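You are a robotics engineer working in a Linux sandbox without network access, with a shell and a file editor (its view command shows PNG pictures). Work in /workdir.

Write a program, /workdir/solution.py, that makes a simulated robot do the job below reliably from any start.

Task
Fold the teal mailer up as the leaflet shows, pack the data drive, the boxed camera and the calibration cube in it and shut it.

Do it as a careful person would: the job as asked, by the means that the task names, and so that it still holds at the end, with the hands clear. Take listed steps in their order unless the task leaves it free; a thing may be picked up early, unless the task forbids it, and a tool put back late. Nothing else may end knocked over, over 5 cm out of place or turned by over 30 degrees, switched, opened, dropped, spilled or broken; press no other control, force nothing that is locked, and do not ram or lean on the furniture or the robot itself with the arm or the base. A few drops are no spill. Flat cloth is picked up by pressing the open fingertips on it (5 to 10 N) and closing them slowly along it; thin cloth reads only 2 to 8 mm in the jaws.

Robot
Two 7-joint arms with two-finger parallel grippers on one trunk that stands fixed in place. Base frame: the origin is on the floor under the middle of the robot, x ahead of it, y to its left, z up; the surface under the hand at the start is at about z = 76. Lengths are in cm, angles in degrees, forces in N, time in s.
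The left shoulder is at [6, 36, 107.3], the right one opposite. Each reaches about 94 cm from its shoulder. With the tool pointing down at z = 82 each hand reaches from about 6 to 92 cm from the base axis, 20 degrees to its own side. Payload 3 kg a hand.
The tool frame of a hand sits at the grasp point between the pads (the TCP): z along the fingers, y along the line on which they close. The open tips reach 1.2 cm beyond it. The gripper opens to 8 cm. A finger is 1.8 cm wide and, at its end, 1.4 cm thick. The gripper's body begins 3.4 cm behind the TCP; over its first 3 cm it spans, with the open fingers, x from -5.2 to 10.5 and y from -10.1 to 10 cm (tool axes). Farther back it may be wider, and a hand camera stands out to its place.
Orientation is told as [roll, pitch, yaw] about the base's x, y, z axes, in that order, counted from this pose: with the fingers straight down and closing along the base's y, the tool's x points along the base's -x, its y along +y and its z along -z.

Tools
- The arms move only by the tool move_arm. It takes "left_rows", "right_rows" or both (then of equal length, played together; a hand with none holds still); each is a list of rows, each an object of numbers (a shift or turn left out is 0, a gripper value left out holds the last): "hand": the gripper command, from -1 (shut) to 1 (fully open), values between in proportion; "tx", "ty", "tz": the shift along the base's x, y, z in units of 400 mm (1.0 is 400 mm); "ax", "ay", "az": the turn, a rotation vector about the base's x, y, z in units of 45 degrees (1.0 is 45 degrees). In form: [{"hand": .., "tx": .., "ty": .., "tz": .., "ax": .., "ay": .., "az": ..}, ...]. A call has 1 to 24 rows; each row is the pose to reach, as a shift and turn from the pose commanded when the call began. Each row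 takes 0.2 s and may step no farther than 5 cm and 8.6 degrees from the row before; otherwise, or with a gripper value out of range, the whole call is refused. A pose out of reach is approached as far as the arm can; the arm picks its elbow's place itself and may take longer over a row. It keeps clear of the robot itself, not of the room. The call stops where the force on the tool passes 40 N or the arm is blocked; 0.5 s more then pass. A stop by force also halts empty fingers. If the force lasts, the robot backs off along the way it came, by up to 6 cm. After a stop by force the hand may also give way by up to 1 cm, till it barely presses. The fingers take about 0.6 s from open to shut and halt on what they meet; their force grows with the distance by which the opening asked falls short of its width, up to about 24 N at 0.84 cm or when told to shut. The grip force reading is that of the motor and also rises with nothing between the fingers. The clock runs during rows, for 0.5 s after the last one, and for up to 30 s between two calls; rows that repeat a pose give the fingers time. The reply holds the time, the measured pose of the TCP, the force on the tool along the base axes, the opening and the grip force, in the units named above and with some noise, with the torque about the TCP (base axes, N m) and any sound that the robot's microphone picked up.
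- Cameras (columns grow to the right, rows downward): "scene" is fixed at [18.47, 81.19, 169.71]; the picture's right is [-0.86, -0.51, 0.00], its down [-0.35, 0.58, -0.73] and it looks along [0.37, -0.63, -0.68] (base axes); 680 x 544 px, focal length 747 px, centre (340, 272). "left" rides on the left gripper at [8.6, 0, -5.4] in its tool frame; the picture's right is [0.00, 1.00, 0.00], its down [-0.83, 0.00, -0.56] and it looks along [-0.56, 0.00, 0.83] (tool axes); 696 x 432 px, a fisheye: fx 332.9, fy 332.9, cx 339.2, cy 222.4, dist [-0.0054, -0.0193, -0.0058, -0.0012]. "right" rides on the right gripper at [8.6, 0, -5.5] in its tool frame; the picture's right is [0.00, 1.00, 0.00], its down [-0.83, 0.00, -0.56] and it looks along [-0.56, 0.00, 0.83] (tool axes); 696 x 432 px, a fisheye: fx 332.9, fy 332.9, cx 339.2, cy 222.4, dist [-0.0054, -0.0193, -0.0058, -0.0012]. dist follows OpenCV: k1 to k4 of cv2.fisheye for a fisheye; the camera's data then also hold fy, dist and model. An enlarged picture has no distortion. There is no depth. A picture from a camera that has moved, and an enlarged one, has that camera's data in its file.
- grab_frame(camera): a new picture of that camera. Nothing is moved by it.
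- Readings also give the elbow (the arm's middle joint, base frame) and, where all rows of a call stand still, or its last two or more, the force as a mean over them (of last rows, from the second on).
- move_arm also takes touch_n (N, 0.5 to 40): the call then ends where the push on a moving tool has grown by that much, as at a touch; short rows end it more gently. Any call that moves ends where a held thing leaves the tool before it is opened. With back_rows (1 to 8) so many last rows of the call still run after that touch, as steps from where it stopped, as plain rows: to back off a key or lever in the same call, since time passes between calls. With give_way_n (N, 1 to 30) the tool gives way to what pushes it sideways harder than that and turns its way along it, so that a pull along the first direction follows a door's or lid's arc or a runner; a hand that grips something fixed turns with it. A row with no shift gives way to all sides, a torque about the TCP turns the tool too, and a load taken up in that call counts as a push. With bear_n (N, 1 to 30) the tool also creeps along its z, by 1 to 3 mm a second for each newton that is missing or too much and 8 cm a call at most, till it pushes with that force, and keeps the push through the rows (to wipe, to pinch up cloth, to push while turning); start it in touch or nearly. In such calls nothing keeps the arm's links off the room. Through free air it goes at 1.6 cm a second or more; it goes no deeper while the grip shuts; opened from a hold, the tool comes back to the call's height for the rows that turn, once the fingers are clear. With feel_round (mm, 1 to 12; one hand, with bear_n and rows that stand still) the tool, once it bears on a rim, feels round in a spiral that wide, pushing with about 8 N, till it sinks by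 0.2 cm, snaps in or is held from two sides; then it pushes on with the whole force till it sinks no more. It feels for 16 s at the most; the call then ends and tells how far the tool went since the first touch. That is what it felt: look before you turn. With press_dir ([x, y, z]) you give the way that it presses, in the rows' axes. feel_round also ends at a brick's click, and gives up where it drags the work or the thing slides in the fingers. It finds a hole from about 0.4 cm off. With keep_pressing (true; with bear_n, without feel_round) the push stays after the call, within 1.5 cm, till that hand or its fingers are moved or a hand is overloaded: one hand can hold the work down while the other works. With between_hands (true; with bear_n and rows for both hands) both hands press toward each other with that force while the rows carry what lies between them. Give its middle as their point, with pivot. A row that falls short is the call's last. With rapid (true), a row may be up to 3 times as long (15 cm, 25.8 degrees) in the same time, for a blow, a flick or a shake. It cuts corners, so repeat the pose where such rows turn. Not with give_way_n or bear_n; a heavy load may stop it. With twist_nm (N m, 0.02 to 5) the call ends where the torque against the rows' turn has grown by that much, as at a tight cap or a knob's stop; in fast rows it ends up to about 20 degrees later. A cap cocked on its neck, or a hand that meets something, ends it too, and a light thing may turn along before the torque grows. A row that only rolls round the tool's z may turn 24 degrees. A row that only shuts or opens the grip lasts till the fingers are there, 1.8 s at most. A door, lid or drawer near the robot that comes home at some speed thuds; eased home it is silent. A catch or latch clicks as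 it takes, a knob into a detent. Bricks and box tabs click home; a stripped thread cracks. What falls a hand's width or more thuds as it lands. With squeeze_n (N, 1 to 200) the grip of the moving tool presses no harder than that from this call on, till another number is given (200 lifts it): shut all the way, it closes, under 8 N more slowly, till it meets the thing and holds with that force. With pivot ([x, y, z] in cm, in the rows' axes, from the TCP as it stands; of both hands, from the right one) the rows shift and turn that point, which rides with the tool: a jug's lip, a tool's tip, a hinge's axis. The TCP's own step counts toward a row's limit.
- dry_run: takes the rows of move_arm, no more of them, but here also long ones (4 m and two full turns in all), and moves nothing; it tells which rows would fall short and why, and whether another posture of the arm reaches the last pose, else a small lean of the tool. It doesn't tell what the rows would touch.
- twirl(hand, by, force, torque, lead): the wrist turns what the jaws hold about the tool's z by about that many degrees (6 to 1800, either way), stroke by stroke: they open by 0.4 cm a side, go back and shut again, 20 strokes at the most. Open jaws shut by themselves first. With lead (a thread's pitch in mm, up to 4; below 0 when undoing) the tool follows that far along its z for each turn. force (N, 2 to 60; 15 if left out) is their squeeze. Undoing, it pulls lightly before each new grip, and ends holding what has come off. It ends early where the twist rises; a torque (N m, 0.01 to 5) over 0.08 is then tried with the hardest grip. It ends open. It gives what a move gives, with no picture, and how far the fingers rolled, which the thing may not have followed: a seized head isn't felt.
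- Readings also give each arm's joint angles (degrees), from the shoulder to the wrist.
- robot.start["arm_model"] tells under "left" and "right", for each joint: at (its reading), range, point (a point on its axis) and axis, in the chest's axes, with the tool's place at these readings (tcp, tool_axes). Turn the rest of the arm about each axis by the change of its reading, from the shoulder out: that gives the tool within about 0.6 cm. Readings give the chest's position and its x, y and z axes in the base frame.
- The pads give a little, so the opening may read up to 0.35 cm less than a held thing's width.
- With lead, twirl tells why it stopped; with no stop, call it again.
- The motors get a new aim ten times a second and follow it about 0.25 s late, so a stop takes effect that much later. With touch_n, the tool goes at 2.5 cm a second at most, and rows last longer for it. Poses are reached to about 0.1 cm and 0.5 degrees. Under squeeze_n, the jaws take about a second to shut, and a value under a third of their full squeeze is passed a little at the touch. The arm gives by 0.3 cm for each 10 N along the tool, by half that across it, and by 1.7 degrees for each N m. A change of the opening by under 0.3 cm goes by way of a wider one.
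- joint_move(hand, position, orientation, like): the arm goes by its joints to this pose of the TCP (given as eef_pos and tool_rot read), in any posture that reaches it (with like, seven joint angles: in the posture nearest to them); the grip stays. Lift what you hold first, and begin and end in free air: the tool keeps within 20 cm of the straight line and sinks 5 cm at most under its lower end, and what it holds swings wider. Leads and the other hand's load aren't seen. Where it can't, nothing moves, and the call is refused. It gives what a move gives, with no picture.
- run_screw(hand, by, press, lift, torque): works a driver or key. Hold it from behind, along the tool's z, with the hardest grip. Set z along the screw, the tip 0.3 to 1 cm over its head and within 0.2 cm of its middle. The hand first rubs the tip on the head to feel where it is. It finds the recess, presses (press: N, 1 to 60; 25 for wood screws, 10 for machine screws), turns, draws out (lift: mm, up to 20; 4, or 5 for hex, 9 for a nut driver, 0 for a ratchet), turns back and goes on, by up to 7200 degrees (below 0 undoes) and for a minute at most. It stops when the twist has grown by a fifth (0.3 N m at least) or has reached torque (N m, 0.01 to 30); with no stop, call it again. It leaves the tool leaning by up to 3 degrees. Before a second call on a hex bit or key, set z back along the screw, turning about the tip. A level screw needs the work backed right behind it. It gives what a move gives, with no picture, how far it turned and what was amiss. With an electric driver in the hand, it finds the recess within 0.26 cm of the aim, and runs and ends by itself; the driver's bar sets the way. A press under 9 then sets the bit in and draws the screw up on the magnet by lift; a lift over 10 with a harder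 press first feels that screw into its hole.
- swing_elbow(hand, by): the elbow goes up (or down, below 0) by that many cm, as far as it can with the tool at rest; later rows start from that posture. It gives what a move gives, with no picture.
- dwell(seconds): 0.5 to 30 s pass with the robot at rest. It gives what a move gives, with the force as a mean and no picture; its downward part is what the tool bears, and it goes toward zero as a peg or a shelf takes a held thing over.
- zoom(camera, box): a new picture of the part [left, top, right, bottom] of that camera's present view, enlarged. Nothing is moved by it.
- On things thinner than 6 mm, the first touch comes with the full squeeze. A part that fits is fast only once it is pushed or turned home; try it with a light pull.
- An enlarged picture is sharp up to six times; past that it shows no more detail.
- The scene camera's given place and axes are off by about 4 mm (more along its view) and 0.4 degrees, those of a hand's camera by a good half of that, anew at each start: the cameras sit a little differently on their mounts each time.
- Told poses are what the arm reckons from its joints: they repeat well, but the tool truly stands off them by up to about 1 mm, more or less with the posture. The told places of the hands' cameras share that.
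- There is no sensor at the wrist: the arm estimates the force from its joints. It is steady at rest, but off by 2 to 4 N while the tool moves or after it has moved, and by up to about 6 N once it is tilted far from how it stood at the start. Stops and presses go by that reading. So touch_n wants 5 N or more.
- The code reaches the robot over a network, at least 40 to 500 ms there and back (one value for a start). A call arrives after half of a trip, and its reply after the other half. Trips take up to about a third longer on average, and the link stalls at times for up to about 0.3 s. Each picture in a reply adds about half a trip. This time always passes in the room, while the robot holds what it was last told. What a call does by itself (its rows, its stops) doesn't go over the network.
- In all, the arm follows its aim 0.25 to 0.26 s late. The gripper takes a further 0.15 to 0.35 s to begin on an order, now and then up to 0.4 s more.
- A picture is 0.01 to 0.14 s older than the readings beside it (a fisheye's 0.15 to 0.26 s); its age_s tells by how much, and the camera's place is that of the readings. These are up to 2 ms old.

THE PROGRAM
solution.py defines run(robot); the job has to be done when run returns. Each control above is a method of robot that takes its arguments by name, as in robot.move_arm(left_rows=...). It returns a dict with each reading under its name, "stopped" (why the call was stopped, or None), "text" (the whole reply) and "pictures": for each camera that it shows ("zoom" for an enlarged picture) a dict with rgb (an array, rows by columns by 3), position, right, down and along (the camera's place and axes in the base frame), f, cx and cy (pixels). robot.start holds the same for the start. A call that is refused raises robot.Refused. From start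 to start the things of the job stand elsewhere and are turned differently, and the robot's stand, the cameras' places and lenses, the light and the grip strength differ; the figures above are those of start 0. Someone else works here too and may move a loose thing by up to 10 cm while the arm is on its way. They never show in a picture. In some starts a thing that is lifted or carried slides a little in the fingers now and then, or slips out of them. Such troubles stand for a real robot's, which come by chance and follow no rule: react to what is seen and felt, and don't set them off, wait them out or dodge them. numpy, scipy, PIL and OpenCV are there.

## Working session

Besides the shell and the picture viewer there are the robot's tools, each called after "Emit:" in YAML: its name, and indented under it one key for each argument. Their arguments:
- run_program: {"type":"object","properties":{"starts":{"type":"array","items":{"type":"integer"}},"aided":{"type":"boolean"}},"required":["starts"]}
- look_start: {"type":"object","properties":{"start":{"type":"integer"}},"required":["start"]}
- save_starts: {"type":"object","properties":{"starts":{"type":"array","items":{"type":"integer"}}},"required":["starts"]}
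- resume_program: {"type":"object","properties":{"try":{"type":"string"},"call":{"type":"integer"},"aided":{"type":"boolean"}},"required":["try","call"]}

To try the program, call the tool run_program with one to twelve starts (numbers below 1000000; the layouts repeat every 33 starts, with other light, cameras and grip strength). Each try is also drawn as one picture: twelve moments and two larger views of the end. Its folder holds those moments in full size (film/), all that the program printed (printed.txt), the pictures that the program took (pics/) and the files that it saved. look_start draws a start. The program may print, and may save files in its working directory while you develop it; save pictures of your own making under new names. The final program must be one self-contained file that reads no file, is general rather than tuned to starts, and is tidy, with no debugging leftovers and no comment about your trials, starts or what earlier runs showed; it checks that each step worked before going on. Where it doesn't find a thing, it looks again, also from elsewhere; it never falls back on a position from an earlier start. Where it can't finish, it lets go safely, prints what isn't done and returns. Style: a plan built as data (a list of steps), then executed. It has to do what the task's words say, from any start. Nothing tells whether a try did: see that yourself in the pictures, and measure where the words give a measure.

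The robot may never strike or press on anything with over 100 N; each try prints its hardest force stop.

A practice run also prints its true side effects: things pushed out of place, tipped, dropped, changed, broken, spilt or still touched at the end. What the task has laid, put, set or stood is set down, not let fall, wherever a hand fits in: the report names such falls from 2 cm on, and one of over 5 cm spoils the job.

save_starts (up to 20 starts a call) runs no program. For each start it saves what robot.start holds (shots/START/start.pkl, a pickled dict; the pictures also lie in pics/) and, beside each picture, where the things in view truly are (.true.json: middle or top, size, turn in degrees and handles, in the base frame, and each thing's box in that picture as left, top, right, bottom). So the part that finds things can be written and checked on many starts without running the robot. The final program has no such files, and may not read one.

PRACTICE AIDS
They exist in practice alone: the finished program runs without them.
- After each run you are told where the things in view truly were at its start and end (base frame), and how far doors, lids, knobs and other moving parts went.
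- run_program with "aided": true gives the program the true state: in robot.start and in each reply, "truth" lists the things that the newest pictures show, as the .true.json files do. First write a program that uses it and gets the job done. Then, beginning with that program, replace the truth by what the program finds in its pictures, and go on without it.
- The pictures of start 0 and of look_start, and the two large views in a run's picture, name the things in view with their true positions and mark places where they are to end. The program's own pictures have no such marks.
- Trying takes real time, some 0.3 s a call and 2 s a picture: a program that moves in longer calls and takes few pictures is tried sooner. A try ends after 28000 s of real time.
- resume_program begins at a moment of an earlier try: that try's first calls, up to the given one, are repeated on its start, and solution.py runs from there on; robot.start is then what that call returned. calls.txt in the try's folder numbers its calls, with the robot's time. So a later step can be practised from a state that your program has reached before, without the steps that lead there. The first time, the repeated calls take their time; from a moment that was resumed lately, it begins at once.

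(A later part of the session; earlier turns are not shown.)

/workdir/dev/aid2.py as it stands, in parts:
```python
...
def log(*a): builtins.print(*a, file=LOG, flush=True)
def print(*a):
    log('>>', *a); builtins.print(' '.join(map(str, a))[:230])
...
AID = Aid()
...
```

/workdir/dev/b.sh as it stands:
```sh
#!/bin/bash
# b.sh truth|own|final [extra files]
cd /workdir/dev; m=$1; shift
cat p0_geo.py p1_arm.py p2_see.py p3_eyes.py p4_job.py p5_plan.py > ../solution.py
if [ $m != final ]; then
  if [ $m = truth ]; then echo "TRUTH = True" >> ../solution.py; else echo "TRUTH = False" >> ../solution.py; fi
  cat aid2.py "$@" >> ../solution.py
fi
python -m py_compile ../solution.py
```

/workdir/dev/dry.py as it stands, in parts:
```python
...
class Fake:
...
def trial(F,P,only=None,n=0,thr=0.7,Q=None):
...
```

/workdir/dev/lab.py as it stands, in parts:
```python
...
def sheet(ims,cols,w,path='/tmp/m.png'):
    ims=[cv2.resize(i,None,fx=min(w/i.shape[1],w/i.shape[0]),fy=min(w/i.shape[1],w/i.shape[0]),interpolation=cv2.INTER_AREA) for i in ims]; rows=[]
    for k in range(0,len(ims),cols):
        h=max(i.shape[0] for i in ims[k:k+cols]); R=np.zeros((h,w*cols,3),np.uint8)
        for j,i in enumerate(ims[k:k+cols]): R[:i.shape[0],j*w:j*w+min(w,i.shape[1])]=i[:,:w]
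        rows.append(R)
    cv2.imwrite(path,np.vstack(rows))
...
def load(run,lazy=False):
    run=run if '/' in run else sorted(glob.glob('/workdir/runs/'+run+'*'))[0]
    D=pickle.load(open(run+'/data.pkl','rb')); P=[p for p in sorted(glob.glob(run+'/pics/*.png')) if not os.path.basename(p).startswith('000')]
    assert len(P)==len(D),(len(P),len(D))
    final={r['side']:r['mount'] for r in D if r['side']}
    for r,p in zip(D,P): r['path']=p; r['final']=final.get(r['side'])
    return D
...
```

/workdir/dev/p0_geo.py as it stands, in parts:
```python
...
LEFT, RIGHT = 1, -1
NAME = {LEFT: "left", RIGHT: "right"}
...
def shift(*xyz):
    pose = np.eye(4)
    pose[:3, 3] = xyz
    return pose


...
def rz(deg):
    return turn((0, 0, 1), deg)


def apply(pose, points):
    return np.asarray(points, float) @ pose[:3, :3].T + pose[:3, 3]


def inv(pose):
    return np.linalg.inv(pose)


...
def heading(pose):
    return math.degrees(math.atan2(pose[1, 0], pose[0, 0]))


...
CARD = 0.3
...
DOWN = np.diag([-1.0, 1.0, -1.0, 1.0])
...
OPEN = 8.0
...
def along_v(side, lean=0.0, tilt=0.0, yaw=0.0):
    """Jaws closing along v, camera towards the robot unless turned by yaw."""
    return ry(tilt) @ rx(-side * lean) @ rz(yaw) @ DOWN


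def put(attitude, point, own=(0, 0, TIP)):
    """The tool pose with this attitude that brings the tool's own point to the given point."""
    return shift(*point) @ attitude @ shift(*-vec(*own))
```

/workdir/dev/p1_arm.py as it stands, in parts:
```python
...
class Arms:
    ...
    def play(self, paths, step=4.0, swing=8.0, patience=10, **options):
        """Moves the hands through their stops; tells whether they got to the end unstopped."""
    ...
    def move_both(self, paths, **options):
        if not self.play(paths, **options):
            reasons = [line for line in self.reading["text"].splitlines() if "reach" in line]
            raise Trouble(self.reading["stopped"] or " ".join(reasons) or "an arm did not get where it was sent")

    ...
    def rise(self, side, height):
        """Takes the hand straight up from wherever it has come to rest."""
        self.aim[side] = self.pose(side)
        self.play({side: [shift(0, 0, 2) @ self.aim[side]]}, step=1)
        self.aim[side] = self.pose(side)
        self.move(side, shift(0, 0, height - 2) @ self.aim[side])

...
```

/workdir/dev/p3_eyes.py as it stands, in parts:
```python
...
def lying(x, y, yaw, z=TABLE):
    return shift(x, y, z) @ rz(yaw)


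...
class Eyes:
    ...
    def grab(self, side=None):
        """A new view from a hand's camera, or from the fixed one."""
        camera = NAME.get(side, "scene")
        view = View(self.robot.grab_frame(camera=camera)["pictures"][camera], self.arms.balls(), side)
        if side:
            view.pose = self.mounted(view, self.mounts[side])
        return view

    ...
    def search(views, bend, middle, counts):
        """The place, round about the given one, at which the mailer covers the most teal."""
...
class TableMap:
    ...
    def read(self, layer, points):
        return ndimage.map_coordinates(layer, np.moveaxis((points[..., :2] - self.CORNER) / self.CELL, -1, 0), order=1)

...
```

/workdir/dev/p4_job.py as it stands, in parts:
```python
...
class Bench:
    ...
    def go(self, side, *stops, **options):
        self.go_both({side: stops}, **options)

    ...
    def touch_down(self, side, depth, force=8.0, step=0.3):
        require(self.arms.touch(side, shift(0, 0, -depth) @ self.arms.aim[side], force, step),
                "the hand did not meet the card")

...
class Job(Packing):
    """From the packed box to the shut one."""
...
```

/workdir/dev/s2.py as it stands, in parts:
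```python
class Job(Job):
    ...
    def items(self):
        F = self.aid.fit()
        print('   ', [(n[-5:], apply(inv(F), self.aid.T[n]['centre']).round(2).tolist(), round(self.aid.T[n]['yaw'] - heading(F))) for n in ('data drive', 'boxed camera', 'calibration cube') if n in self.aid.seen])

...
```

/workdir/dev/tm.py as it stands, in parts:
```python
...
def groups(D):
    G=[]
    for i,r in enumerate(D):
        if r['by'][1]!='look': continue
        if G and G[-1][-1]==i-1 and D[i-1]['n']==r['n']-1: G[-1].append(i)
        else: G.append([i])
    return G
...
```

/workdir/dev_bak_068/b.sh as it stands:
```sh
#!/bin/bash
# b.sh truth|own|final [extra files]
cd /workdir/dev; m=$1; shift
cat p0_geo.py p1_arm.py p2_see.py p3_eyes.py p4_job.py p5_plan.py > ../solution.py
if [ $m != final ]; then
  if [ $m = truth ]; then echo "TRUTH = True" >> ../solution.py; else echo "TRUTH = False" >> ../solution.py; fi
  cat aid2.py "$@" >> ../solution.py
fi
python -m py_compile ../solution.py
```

View /tmp/m.png

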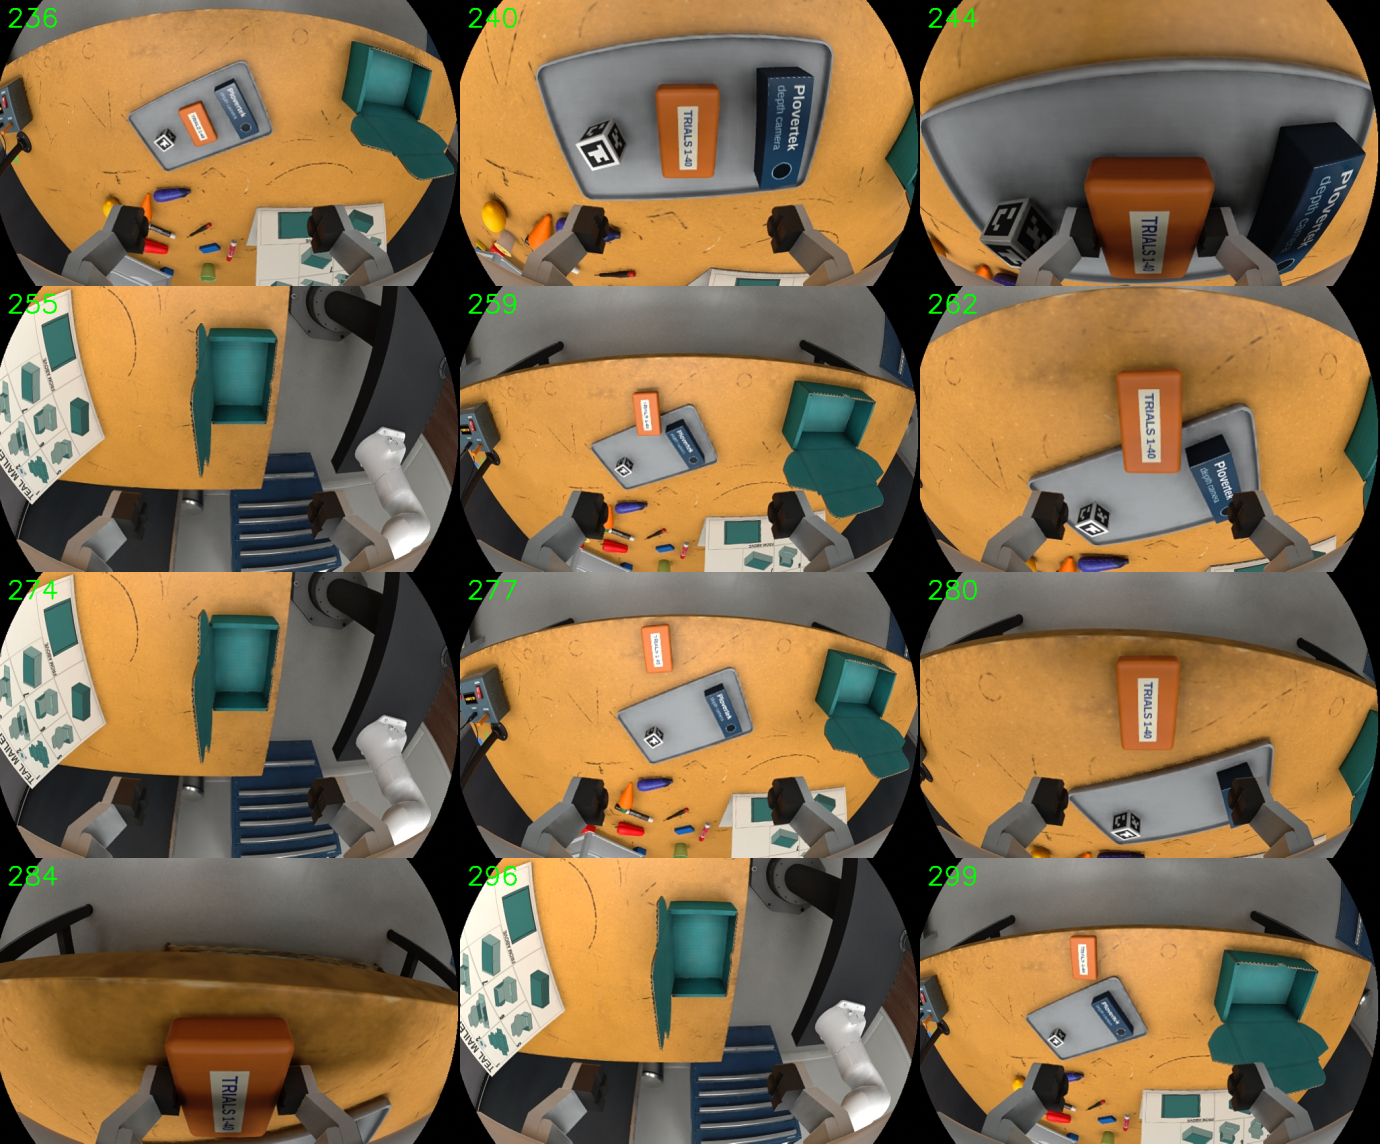

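```bash
cd /workdir; grep -c grab runs/068_start26/calls.txt; ls runs/068_start26/pics/*.png | wc -l; paste <(grep grab runs/068_start26/calls.txt) <(ls runs/068_start26/pics/*.png | xargs -n1 basename | grep -v ^000) | tail -62 | awk '{print $1,$2,$5}' | tr '\n' ';'; tail -2 runs/068_start26/calls.txt; python - <<'E'
import json
for n in ('240','244','262','280','284','302','306'):
    c=json.load(open(f'/workdir/runs/068_start26/pics/{n}_right.json')); print(n,{k:v for k,v in c.items() if k in('position','time','age_s')})
E
```

```text
79
82
107 261.8 136_left.png;108 262.2 137_right.png;111 267.4 141_right.png;121 299.3 153_left.png;128 327.5 161_left.png;131 336.5 164_left.png;136 344.2 170_left.png;137 344.6 171_right.png;141 352.3 175_right.png;165 400.6 202_left.png;166 401.0 203_right.png;169 407.9 206_left.png;193 457.1 232_left.png;194 457.4 233_right.png;197 466.6 236_right.png;200 471.3 240_right.png;204 477.3 244_right.png;214 493.3 254_left.png;215 493.7 255_right.png;218 502.3 259_right.png;221 507.1 262_right.png;231 523.2 273_left.png;232 523.6 274_right.png;235 531.7 277_right.png;238 535.9 280_right.png;242 542.3 284_right.png;252 558.2 295_left.png;253 558.6 296_right.png;256 566.4 299_right.png;259 570.8 302_right.png;263 576.6 306_right.png;267 581.4 311_right.png;270 586.7 314_left.png;272 588.2 316_right.png;279 602.4 323_left.png;280 602.8 324_right.png;283 611.4 327_right.png;286 616.3 331_right.png;290 622.0 335_right.png;294 628.8 339_right.png;297 634.9 342_left.png;299 636.4 344_right.png;309 656.6 355_left.png;310 657.0 356_right.png;313 665.0 359_right.png;317 671.1 363_right.png;321 676.9 367_right.png;325 683.3 372_right.png;328 687.4 375_left.png;330 688.8 377_right.png;337 701.5 384_left.png;338 701.9 385_right.png;342 708.4 389_right.png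;355 741.4 403_left.png;356 741.7 404_right.png;360 748.1 408_left.png;373 780.9 422_left.png;374 781.3 423_right.png;377 786.9 426_left.png;391 815.6 441_right.png;405 848.7 456_left.png;406 849.0 457_right.png;405 848.7 s grab_frame
406 849.0 s grab_frame
240 {'position': [55.66, -30.09, 92.56], 'age_s': 0.224}
244 {'position': [55.73, -30.17, 83.54], 'age_s': 0.236}
262 {'position': [45.38, -27.42, 92.12], 'age_s': 0.227}
280 {'position': [40.65, -32.47, 92.1], 'age_s': 0.235}
284 {'position': [40.58, -32.55, 83.15], 'age_s': 0.251}
302 {'position': [40.12, -23.93, 92.14], 'age_s': 0.224}
306 {'position': [40.04, -24.14, 83.2], 'age_s': 0.249}
```

```bash
cd /workdir/dev; export OMP_NUM_THREADS=1; cat > /tmp/r21.py <<'E'
exec(open('/workdir/dev/dry.py').read())
R=Fake(0); j=Job(R)
for F in (lying(64,32,34),lying(64,32,0),lying(64,32,-30),lying(67,32,36),lying(67,25,36),lying(60,32,36),lying(67,15,0),lying(67,32,-36)):
    print(F[:2,3],round(heading(F)),trial(F,lying(56,18,0),['tip'],0,0.5))
E
python /tmp/r21.py; python - <<'E'
import glob,json,re
for n in range(0,28):
    for r in sorted(glob.glob(f'/workdir/runs/0*_start{n}/log.txt'))[-1:]:
        m=re.search(r'---- True at (\[.*?\]) (\S+)',open(r).read()); print(n,m and m.groups(),end='; ')
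E
```

```text
[64. 32.] 34  tipl:arm0.6 tipr:miss135.6,lim1.0,arm0.7,trunk1.0,table0.7,sp-2.6
[64. 32.] 0 
[64. 32.] -30  tipl:miss14.0,arm0.9,sp-3.1 tipr:arm1.0
[67. 32.] 36  tipr:miss21.1,sp-5.2
[67. 25.] 36  tipr:miss3.6,sp-0.7
[60. 32.] 36  tipr:miss0.5,sp-0.1
[67. 15.] 0 
[67. 32.] -36  tipl:miss124.8,lim1.0,arm1.6,table0.7,sp-7.3 tipr:miss134.8,lim1.0,arm1.9,trunk0.8,table0.7,sp-1.8
0 ('[54.77  1.2 ]', '-15.5'); 1 ('[46.48 27.2 ]', '-30.7'); 2 ('[60.08 10.55]', '4.9'); 3 ('[58.6  30.54]', '-23.3'); 4 ('[55.65 29.49]', '0.9'); 5 ('[54.72 12.19]', '-30.1'); 6 ('[43.45 12.37]', '4.6'); 7 ('[61.55 12.86]', '-24.8'); 8 ('[53.78 16.02]', '-5.1'); 9 ('[63.57 14.82]', '4.7'); 10 ('[57.    9.89]', '-7.3'); 11 ('[58.1  19.71]', '3.9'); 12 ('[66.54 30.2 ]', '4.1'); 13 ('[59.27 14.88]', '9.5'); 14 ('[58.99 15.1 ]', '-38.3'); 15 ('[48.92 12.03]', '1.3'); 16 ('[59.58  7.44]', '-7.6'); 17 ('[59.3   4.89]', '18.1'); 18 ('[56.11 11.96]', '0.3'); 19 ('[51.54  9.35]', '-30.5'); 21 None; 22 None; 
```

Emit:
look_start:
  start: 21

```text
time: 0.0
left_eef_pos: [52.88, 27.74, 107.12]
left_tool_rot: [0.0, 0.0, 0.0]
left_contact_force: [0.0, 0.0, 0.0]
left_wrist_torque: [0.0, 0.0, 0.0]
left_grip_width: 8.0
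left_grip_force: 0.0
left_joint angles: [4.0, -12.2, 5.7, 132.2, 1.4, 59.9, 8.9]
left_elbow: [7.31, 35.08, 139.9]
right_eef_pos: [60.65, -9.92, 109.11]
right_tool_rot: [0.0, 0.0, 0.0]
right_contact_force: [0.0, 0.0, 0.0]
right_wrist_torque: [0.0, 0.0, 0.0]
right_grip_width: 8.0
right_grip_force: 0.1
right_joint angles: [20.5, 9.3, 5.4, 103.7, -0.9, 67.1, 26.2]
right_elbow: [18.1, -30.7, 137.18]
chest position: [-0.02, -0.0, 107.31]
chest axes: [[1.0, -0.0002, 0.0], [0.0002, 1.0, 0.0], [0.0, 0.0, 1.0]]
pictures: runs/071_start21/pics/000_scene.png, runs/071_start21/pics/000_right.png, runs/071_start21/pics/000_left.png
```

```bash
cd /workdir; python - <<'E'
exec(open('/workdir/dev/lab.py').read())
P=['runs/071_start21/pics/000_scene.png']+sorted(glob.glob('runs/069_start21/pics/*.png'))[3:]+sorted(glob.glob('runs/068_start21/pics/*.png'))[3:6]
print(P); sheet([cv2.imread(p) for p in P[:6]],3,520)
E
```

```text
['runs/071_start21/pics/000_scene.png', 'runs/069_start21/pics/002_left.png', 'runs/069_start21/pics/003_scene.png', 'runs/069_start21/pics/011_left.png', 'runs/069_start21/pics/012_scene.png', 'runs/069_start21/pics/019_left.png', 'runs/069_start21/pics/020_scene.png', 'runs/068_start21/pics/002_left.png', 'runs/068_start21/pics/003_right.png', 'runs/068_start21/pics/004_scene.png']
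```

View /tmp/m.png

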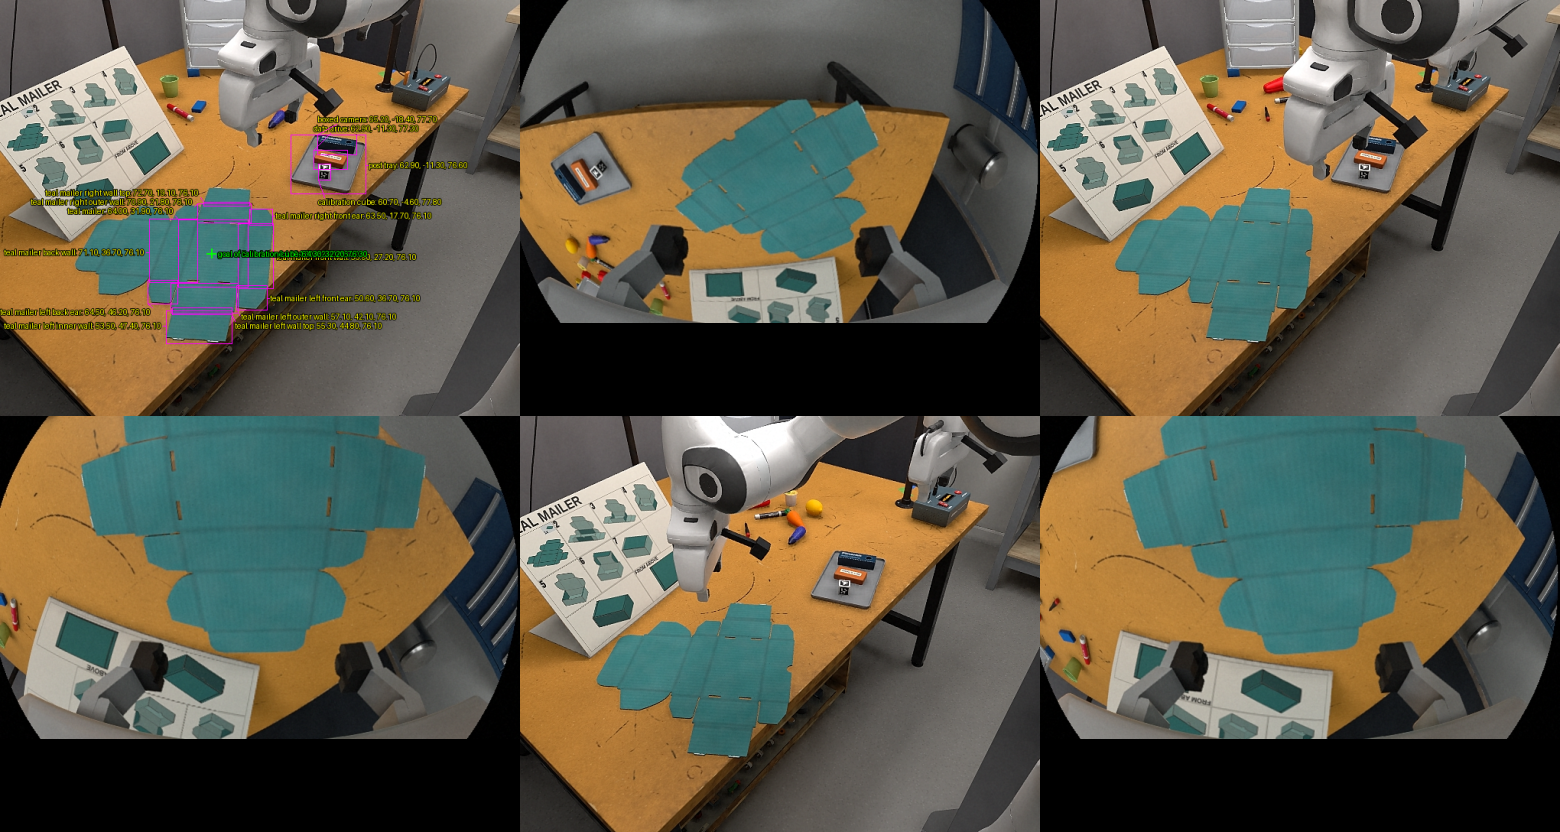

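```bash
cd /workdir/dev; cat > x_slide.py <<'E'
def real_run(robot):
    j = Job(robot); A = j.arms; AID.job = j
    A.move_both({side: [(put(DOWN, (44, 14 + side * 19, 108), (0, 0, 0)), OPEN)] * 3 for side in NAME})
    j.frame = AID.frame
    for name, gap, force, d, kw in (('plain open', 8, 7, (-1, -2.5, 0), dict(step=0.3)), ('plain shut', 0, 7, (-1, -2.5, 0), dict(step=0.3)),
                                    ('plain turn', 8, 7, (0, 0, -10), dict(step=0.3, swing=1.2)), ('bear open', 8, 6, (-1, -2.5, 0), dict(step=0.3, bear_n=7, press_dir=[0, 0, -1]))):
        F0 = j.frame = AID.frame; goal = shift(*d[:2], 0) @ F0 @ rz(d[2])
        spot = put(along_v(LEFT, 0), (4, 0, CARD + 0.8))
        j.go(LEFT, (shift(0, 0, 6) @ spot, gap), spot, spot); j.touch_down(LEFT, 2, force, 0.15)
        at = j.at(LEFT); out = [A.force(LEFT).round().tolist()]
        if 'bear' not in name: at = shift(0, 0, -0.2) @ at; j.go(LEFT, at, at, at); out.append(A.force(LEFT).round().tolist())
        for k in (0.33, 0.66, 1):
            g = shift(*np.multiply(d[:2], k), 0) @ F0 @ rz(d[2] * k)
            ok = A.play({LEFT: [g @ at]}, **kw); out.append((ok, A.force(LEFT).round().tolist(), (AID.frame - F0)[:2, 3].round(1).tolist()))
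            if not ok: break
        A.rise(LEFT, 14); j.eyes.grab(LEFT)
        builtins.print(name, d, '->', (AID.frame - F0)[:2, 3], round(heading(AID.frame) - heading(F0), 1), out)
E
./b.sh own x_slide.py
```

```text
(no output)
```

Emit:
run_program:
  starts: [21]
  aided: true

```text
start 21: the program ran to its end; ended at 57 s after 36 calls; force stops 0; side effects: none; picture: runs/072_start21/film.png
truly, at the start (base frame, cm): teal mailer middle [64.0, 31.9, 76.1], turned -56.0 degrees; data drive middle [62.9, -11.3, 77.3], turned -166.0 degrees; teal mailer inside top [64.3, 32.2, 76.3], turned -56.0 degrees; boxed camera middle [65.2, -18.4, 77.7], turned -159.0 degrees; calibration cube middle [60.7, -4.6, 77.8], turned -150.0 degrees; teal mailer front wall middle [56.9, 27.2, 76.1], turned to 0.0 degrees (shut 90.0, open 0.0); teal mailer left front ear middle [50.6, 36.7, 76.1], turned to -0.0 degrees (shut 90.0, open 0.0); post tray middle [62.9, -11.3, 76.6], turned -162.0 degrees; teal mailer right front ear middle [63.5, 17.7, 76.1], turned to -0.0 degrees (shut 90.0, open 0.0); teal mailer left outer wall middle [57.1, 42.1, 76.1], turned to -0.0 degrees (shut 90.0, open 0.0); teal mailer left wall top middle [55.3, 44.8, 76.1], turned to 0.0 degrees (shut 90.0, open 0.0); teal mailer right outer wall middle [70.9, 21.8, 76.1], turned to -0.0 degrees (shut 90.0, open 0.0); teal mailer left inner wall middle [53.5, 47.4, 76.1], turned to 0.0 degrees (shut 90.0, open 0.0); teal mailer back wall middle [71.1, 36.7, 76.1], turned to -0.0 degrees (shut 90.0, open 0.0); teal mailer right wall top middle [72.7, 19.1, 76.1], turned to 0.0 degrees (shut 90.0, open 0.0); teal mailer left back ear middle [64.5, 46.2, 76.1], turned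 to 0.0 degrees (shut 90.0, open 0.0)
truly, at the end (base frame, cm): teal mailer middle [62.6, 27.9, 76.2], turned -56.0 degrees; data drive middle [62.9, -11.3, 77.3], turned -166.0 degrees; teal mailer inside top [63.0, 28.2, 76.3], turned -56.0 degrees; boxed camera middle [65.2, -18.4, 77.7], turned -159.0 degrees; calibration cube middle [60.7, -4.6, 77.8], turned -150.0 degrees; teal mailer back wall middle [69.7, 32.8, 76.2], turned to 0.0 degrees (shut 90.0, open 0.0); teal mailer front wall middle [55.6, 23.1, 76.2], turned to 0.0 degrees (shut 90.0, open 0.0); teal mailer right outer wall middle [69.5, 17.8, 76.2], turned to 0.0 degrees (shut 90.0, open 0.0); teal mailer right back ear middle [76.1, 23.2, 76.2], turned to 0.0 degrees (shut 90.0, open 0.0); teal mailer left outer wall middle [55.7, 38.1, 76.2], turned to 0.0 degrees (shut 90.0, open 0.0); teal mailer left back ear middle [63.1, 42.2, 76.2], turned to 0.0 degrees (shut 90.0, open 0.0); teal mailer lid middle [76.6, 37.5, 76.2], turned to -0.0 degrees (shut 90.0, open 0.0); teal mailer right wall top middle [71.4, 15.1, 76.2], turned to -0.0 degrees (shut 90.0, open 0.0); teal mailer right front ear middle [62.2, 13.7, 76.2], turned to 0.0 degrees (shut 90.0, open 0.0); teal mailer left wall top middle [53.9, 40.7, 76.2], turned to -0.0 degrees (shut 90.0, open 0.0); teal mailer left front ear middle [49.2, 32.7, 76.2], turned to 0.0 degrees (shut 90.0, open 0.0)
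truly, parts that move: teal mailer front wall turns from 90 (shut) to 0 (open) degrees: 0 at the start, 0 to 0 on the way, 0 at the end; teal mailer left front ear turns from 90 (shut) to 0 (open) degrees: -0 at the start, -0 to -0 on the way, 0 at the end; teal mailer right front ear turns from 90 (shut) to 0 (open) degrees: -0 at the start, -0 to -0 on the way, 0 at the end; teal mailer left outer wall turns from 90 (shut) to 0 (open) degrees: -0 at the start, -0 to -0 on the way, 0 at the end; teal mailer left wall top turns from 90 (shut) to 0 (open) degrees: 0 at the start, 0 to 0 on the way, -0 at the end; teal mailer right outer wall turns from 90 (shut) to 0 (open) degrees: -0 at the start, -0 to -0 on the way, 0 at the end; teal mailer left inner wall turns from 90 (shut) to 0 (open) degrees: 0 at the start, 0 to 0 on the way, 0 at the end; teal mailer back wall turns from 90 (shut) to 0 (open) degrees: -0 at the start, -0 to -0 on the way, 0 at the end
plain open (-1, -2.5, 0) -> [-0.29 -0.9 ] -0.0 [[0.0, -1.0, 1.0], [-1.0, -1.0, 5.0], (True, [1.0, 2.0, 5.0], [-0.1, -0.3]), (True, [0.0, 3.0, 6.0], [-0.2, -0.6]), (True, [-0.0, 5.0, 6.0], [-0.3, -0.9])]
plain shut (-1, -2.5, 0) -> [-0.55 -1.64] 0.3 [[-1.0, 1.0, 3.0], [-2.0, 1.0, 6.0], (True, [0.0, 4.0, 5.0], [-0.1, -0.5]), (True, [1.0, 4.0, 6.0], [-0.3, -1.0]), (True, [2.0, 4.0, 7.0], [-0.5, -1.6])]
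plain turn (0, 0, -10) -> [ 0.07 -0.11] -0.8 [[-1.0, 0.0, 2.0], [-2.0, -0.0, 5.0], (True, [0.0, 1.0, 6.0], [0.0, -0.0]), (True, [-1.0, -0.0, 5.0], [0.1, -0.1]), (True, [-2.0, 2.0, 6.0], [0.1, -0.1])]
bear open (-1, -2.5, 0) -> [-0.58 -1.37] 0.7 [[-0.0, 0.0, 2.0], (True, [1.0, 4.0, 6.0], [-0.1, -0.4]), (True, [1.0, 4.0, 8.0], [-0.3, -0.9]), (True, [-0.0, 3.0, 9.0], [-0.6, -1.3])]
```

```bash
cd /workdir/dev; export OMP_NUM_THREADS=1; cat > /tmp/r21.py <<'E'
exec(open('/workdir/dev/dry.py').read())
om=Fake.move_arm
def mv(s,left_rows=(),right_rows=(),**kw):
    s.sp={h:99 for h in NAME}; r=om(s,left_rows,right_rows,**kw)
    print(len(left_rows),len(right_rows),{h:(round(s.sp[h],1),apply(inv(F),s.T[h][:3,3]).round(1).tolist()) for h in NAME if s.sp[h]<99}); return r
Fake.move_arm=mv
F=lying(64,32,34); trial(F,lying(56,18,0),['tip'],0,0.5)
E
python /tmp/r21.py; sed -n '/def ear/,/def latch/p' p4_job.py
```

```text
18 18 {1: (np.float64(19.5), [3.0, 11.5, 37.9]), -1: (np.float64(3.6), [-14.8, -14.0, 37.9])}
7 0 {1: (np.float64(16.8), [14.2, 6.9, 14.5])}
2 0 {1: (np.float64(16.8), [14.2, 6.9, 14.5])}
4 0 {1: (np.float64(15.1), [14.2, 4.9, 2.5])}
7 0 {1: (np.float64(14.7), [14.2, 4.9, 0.5])}
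3 0 {1: (np.float64(14.7), [14.2, 4.9, 0.5])}
0 9 {-1: (np.float64(3.2), [-9.8, -3.2, 7.4])}
0 3 {-1: (np.float64(2.5), [-12.8, -3.2, 1.5])}
0 20 {-1: (np.float64(-2.6), [-3.9, -3.2, 16.1])}
0 2 {-1: (np.float64(-2.1), [-4.9, -3.2, 17.2])}
0 12 {-1: (np.float64(1.1), [-7.1, -2.4, 4.3])}
0 24 {-1: (np.float64(-2.2), [0.8, -2.4, 15.7])}
0 7 {-1: (np.float64(-0.2), [-0.9, -2.4, 14.9])}
0 1 {-1: (np.float64(1.2), [-0.9, -2.4, 14.9])}
0 7 {-1: (np.float64(1.3), [-3.5, -2.4, 12.9])}
2 0 {1: (np.float64(15.0), [14.2, 4.9, 2.5])}
1 0 {1: (np.float64(15.3), [14.2, 4.9, 3.5])}
11 0 {1: (np.float64(16.6), [-1.1, 27.2, 23.2])}
0 3 {-1: (np.float64(2.2), [-5.0, -2.4, 12.9])}
0 16 {-1: (np.float64(0.2), [-7.2, -2.4, 5.0])}
0 1 {-1: (np.float64(0.2), [-7.1, -2.4, 5.3])}
14 14 {1: (np.float64(29.1), [-0.9, 16.5, 23.2]), -1: (np.float64(1.5), [-20.5, -6.0, 5.3])}
0 1 {-1: (np.float64(17.3), [-20.5, -6.0, 5.0])}
3 0 {1: (np.float64(29.9), [-3.1, 9.8, 14.4])}
2 0 {1: (np.float64(30.3), [-3.1, 9.8, 14.4])}
4 0 {1: (np.float64(29.8), [-4.2, 8.1, 2.4])}
7 0 {1: (np.float64(29.4), [-4.2, 8.1, 0.4])}
3 0 {1: (np.float64(29.4), [-4.2, 8.1, 0.4])}
0 1 {-1: (np.float64(17.3), [-20.5, -6.0, 5.0])}
0 2 {-1: (np.float64(17.4), [-20.5, -6.0, 7.0])}
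0 2 {-1: (np.float64(17.9), [-20.5, -6.0, 13.0])}
0 7 {-1: (np.float64(19.8), [-31.3, -28.6, 23.2])}
0 8 {-1: (np.float64(8.8), [-18.4, -18.4, 37.8])}
    def ear(self, s, wall):
        """Swings a wall's ear far inward, so that it springs back to square."""
        end, name = 1 if wall == "back" else -1, (wall + " ear", s)
        self.hold(-s)
        hinge = apply(unfold({wall: min(90, self.bend[wall] + 3)})[wall],
                      (end * (HINGE_U + (3.3 if end > 0 else 1)), s * EAR_V, CARD / 2)) * (1, 1, 0)

        def at(angle):
            out, normal = vec(-end * sin(angle), s * cos(angle), 0), vec(end * cos(angle), s * sin(angle), 0)
            if end > 0:
                attitude = rz(s * min(angle, 90)) @ along_u(s, np.interp(angle, (0, 90, 150), (18, 20, 22)))
                point = hinge + np.interp(angle, (90, 125), (3.0, 4.3)) * out + 0.15 * normal + (0, 0, 3.0)
                return put(attitude, point, (-HALF_PAD, s * OPEN / 2, TIP))
            point = hinge + np.interp(angle, (0, 80, 100, 130), (3.6, 4.6, 3.4, 4.3)) * out + 0.15 * normal
            corner = np.interp(angle, (80, 100), (-HALF_PAD, HALF_PAD))
            return put(along_v(s, 18), point + (0, 0, 1.6), (corner, -s * FINGER, TIP))

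        first = min(self.bend[name], 50) - (16 if end > 0 else 28)
        way = [self.aside(s), (shift(0, s * 3, 7) @ at(first), OPEN if end > 0 else 0.0)]
        stroke = [shift(0, s * 3, 0) @ at(first)] + [at(angle) for angle in (first, *sweep(first, 160, 6))]
        self.prepare(s, *way, *stroke[::3])
        self.go(s, *way)
        self.go(s, *stroke, step=3)
        self.arms.wait(5)
        self.go(s, *[at(angle) for angle in sweep(160, 110, 10)], shift(-max(end, 0), 0, 7) @ at(110),
                put(along_v(s), (-4, s * 16, 14)), self.aside(s))
        self.bend[name] = 90

    def right_back_wall(self):
        """Brings the back wall upright again; folding its ears has leant it outward."""
        def at(angle):
            return self.behind(LEFT, 1, 21.85, 1.0, angle + 0.74 * self.bend["lid"])

        self.hold(RIGHT)
        first, farthest = self.bend["back"] - 9, 98 + 4 * self.attempt
        stops = [shift(0, 0, 8) @ at(first), at(first)]
        stops += [at(angle) for angle in (*sweep(first, farthest, 4), *sweep(farthest, 80, 4))]
        stops += [shift(0, 0, 7) @ at(80)]
        self.prepare(LEFT, *stops)
        self.go(LEFT, *stops)
        self.bend["back"] = 88

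    def side_wall(self, s):
        """Rolls the box to get under a side wall, folds that up and over the ears, and pushes its tabs home."""
        if self.holder:
            self.unhold()
            self.look()
        grip = put(along_u(-s, 10, -1.5), (-HINGE_U - 0.1, -s * 6.4, 3.3))
        leaning = put(along_u(-s, 10, -18), (-HINGE_U - 0.1, -s * 6.4, 3.6))        # clear of the upright lid
        over_grip = shift(-0.5, 0, 9) @ leaning
        gap, roll, attitude = 5.2, 20, along_v(s, 0, -5)

        def rolled(angle):
            return turn((s, 0, 0), angle, vec(0, -s * (HINGE_V + 0.15), 0))

        def up(angle, tip=0.0):
            lean = np.interp(angle + tip, (20, 50, 80), (25, 20, 0))
            lag = np.interp(angle + tip, (20, 60, 76), (1.0, 1.1, 1.9))
            edge = (0, s * (HINGE_V + 12 * cos(angle) + 0.15 * sin(angle)), 0.15 + 12 * sin(angle))
            return put(along_v(s, lean, -5), apply(rolled(tip), edge), (0, -s * (gap / 2 + FINGER), TIP - lag))

        def over(angle):
            r = np.interp(angle, (0, 70, 90), (4.3, 5.2, 6.0))
            point = (0, s * (HINGE_V - r * sin(angle) + 0.15 * cos(angle)), 5.95 + r * cos(angle) + 0.15 * sin(angle))
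            return put(attitude, point, (0, -s * (gap / 2 + FINGER), TIP))

        def down(angle):
            r = np.interp(angle, (0, 45, 65, 90), (3.95, 4.3, 4.6, 3.2))
            v = 8.66 - r * cos(angle) - 0.15 * sin(angle)
            opening = 9.48 + 0.3 * cos(angle) - v
            point = (0, s * v, 5.95 - r * sin(angle) + 0.15 * cos(angle))
            return put(attitude, point, (0, -s * opening / 2, TIP)), opening

        def astride(angle, lean=40, opening=OPEN):
            point = (0, s * (HINGE_V + 4.3 * cos(angle) + 0.15 * sin(angle)), 0.15 + 4.3 * sin(angle))
            return put(along_v(s, lean, -5), point, (0, s * opening / 2, TIP)), opening

        wait = put(along_v(s, 20), (0, s * 28, 14))
        self.clicks_before.setdefault(s, self.arms.clicks)
        self.prepare(-s, self.aside(-s), over_grip, leaning, grip, rolled(roll) @ grip)
        self.go_both({-s: [self.aside(-s), (over_grip, 4.0)], s: [self.aside(s)]})
        self.glance(-s)
        self.go(-s, leaning, grip)
        self.pinch(-s)
        self.prepare(s, wait, up(0, roll), up(55), up(90), over(45), over(90), down(90))
        self.go(s, (wait, gap))
        if self.doubled(s):
            self.go(s, (shift(0, 0, 6) @ down(90)[0], 2.5), down(90)[0])
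        elif self.bend["outer", s] > 35 and self.attempt:
            first = self.bend["outer", s] - 10
            self.go(s, (astride(first)[0] @ shift(0, 0, -7), OPEN), *map(astride, (first, *sweep(first, 90, 4))))
            self.go(s, *[astride(90, 40, opening) for opening in sweep(OPEN, 4.8, 0.5)],
                    *[astride(90, lean, 4.8) for lean in sweep(40, 0, 5)], *map(down, sweep(20, 90, 4)))
        else:
            self.go(-s, *[rolled(angle) @ grip for angle in sweep(0, roll, 4)])
            self.go(s, shift(0, s * 2, -0.5) @ up(0, roll), shift(0, s * 0.5, 0) @ up(0, roll), step=2)
            parts = sweep(0, 1, 0.06)
            self.go_both({s: [up(55 * k, roll * (1 - k)) for k in parts],
                          -s: [rolled(roll * (1 - k)) @ grip for k in parts]})
            self.go(s, *[up(angle) for angle in sweep(55, 90, 5)])
            self.go(s, *[over(angle) for angle in sweep(0, 90, 6)])
            self.go(s, *[down(angle) for angle in sweep(0, 90, 4)])
        self.latch(s)
        self.arms.jaws(-s, 4)
        self.arms.rise(-s, 8)
        self.go_both({side: [self.aside(side)] for side in NAME})
        self.bend = bent_to(self.bend, ("outer", s), 90)
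        self.bend.update({"front": 88, "back": 86, ("front ear", s): 90, ("back ear", s): 90})

    def latch(self, side):
```

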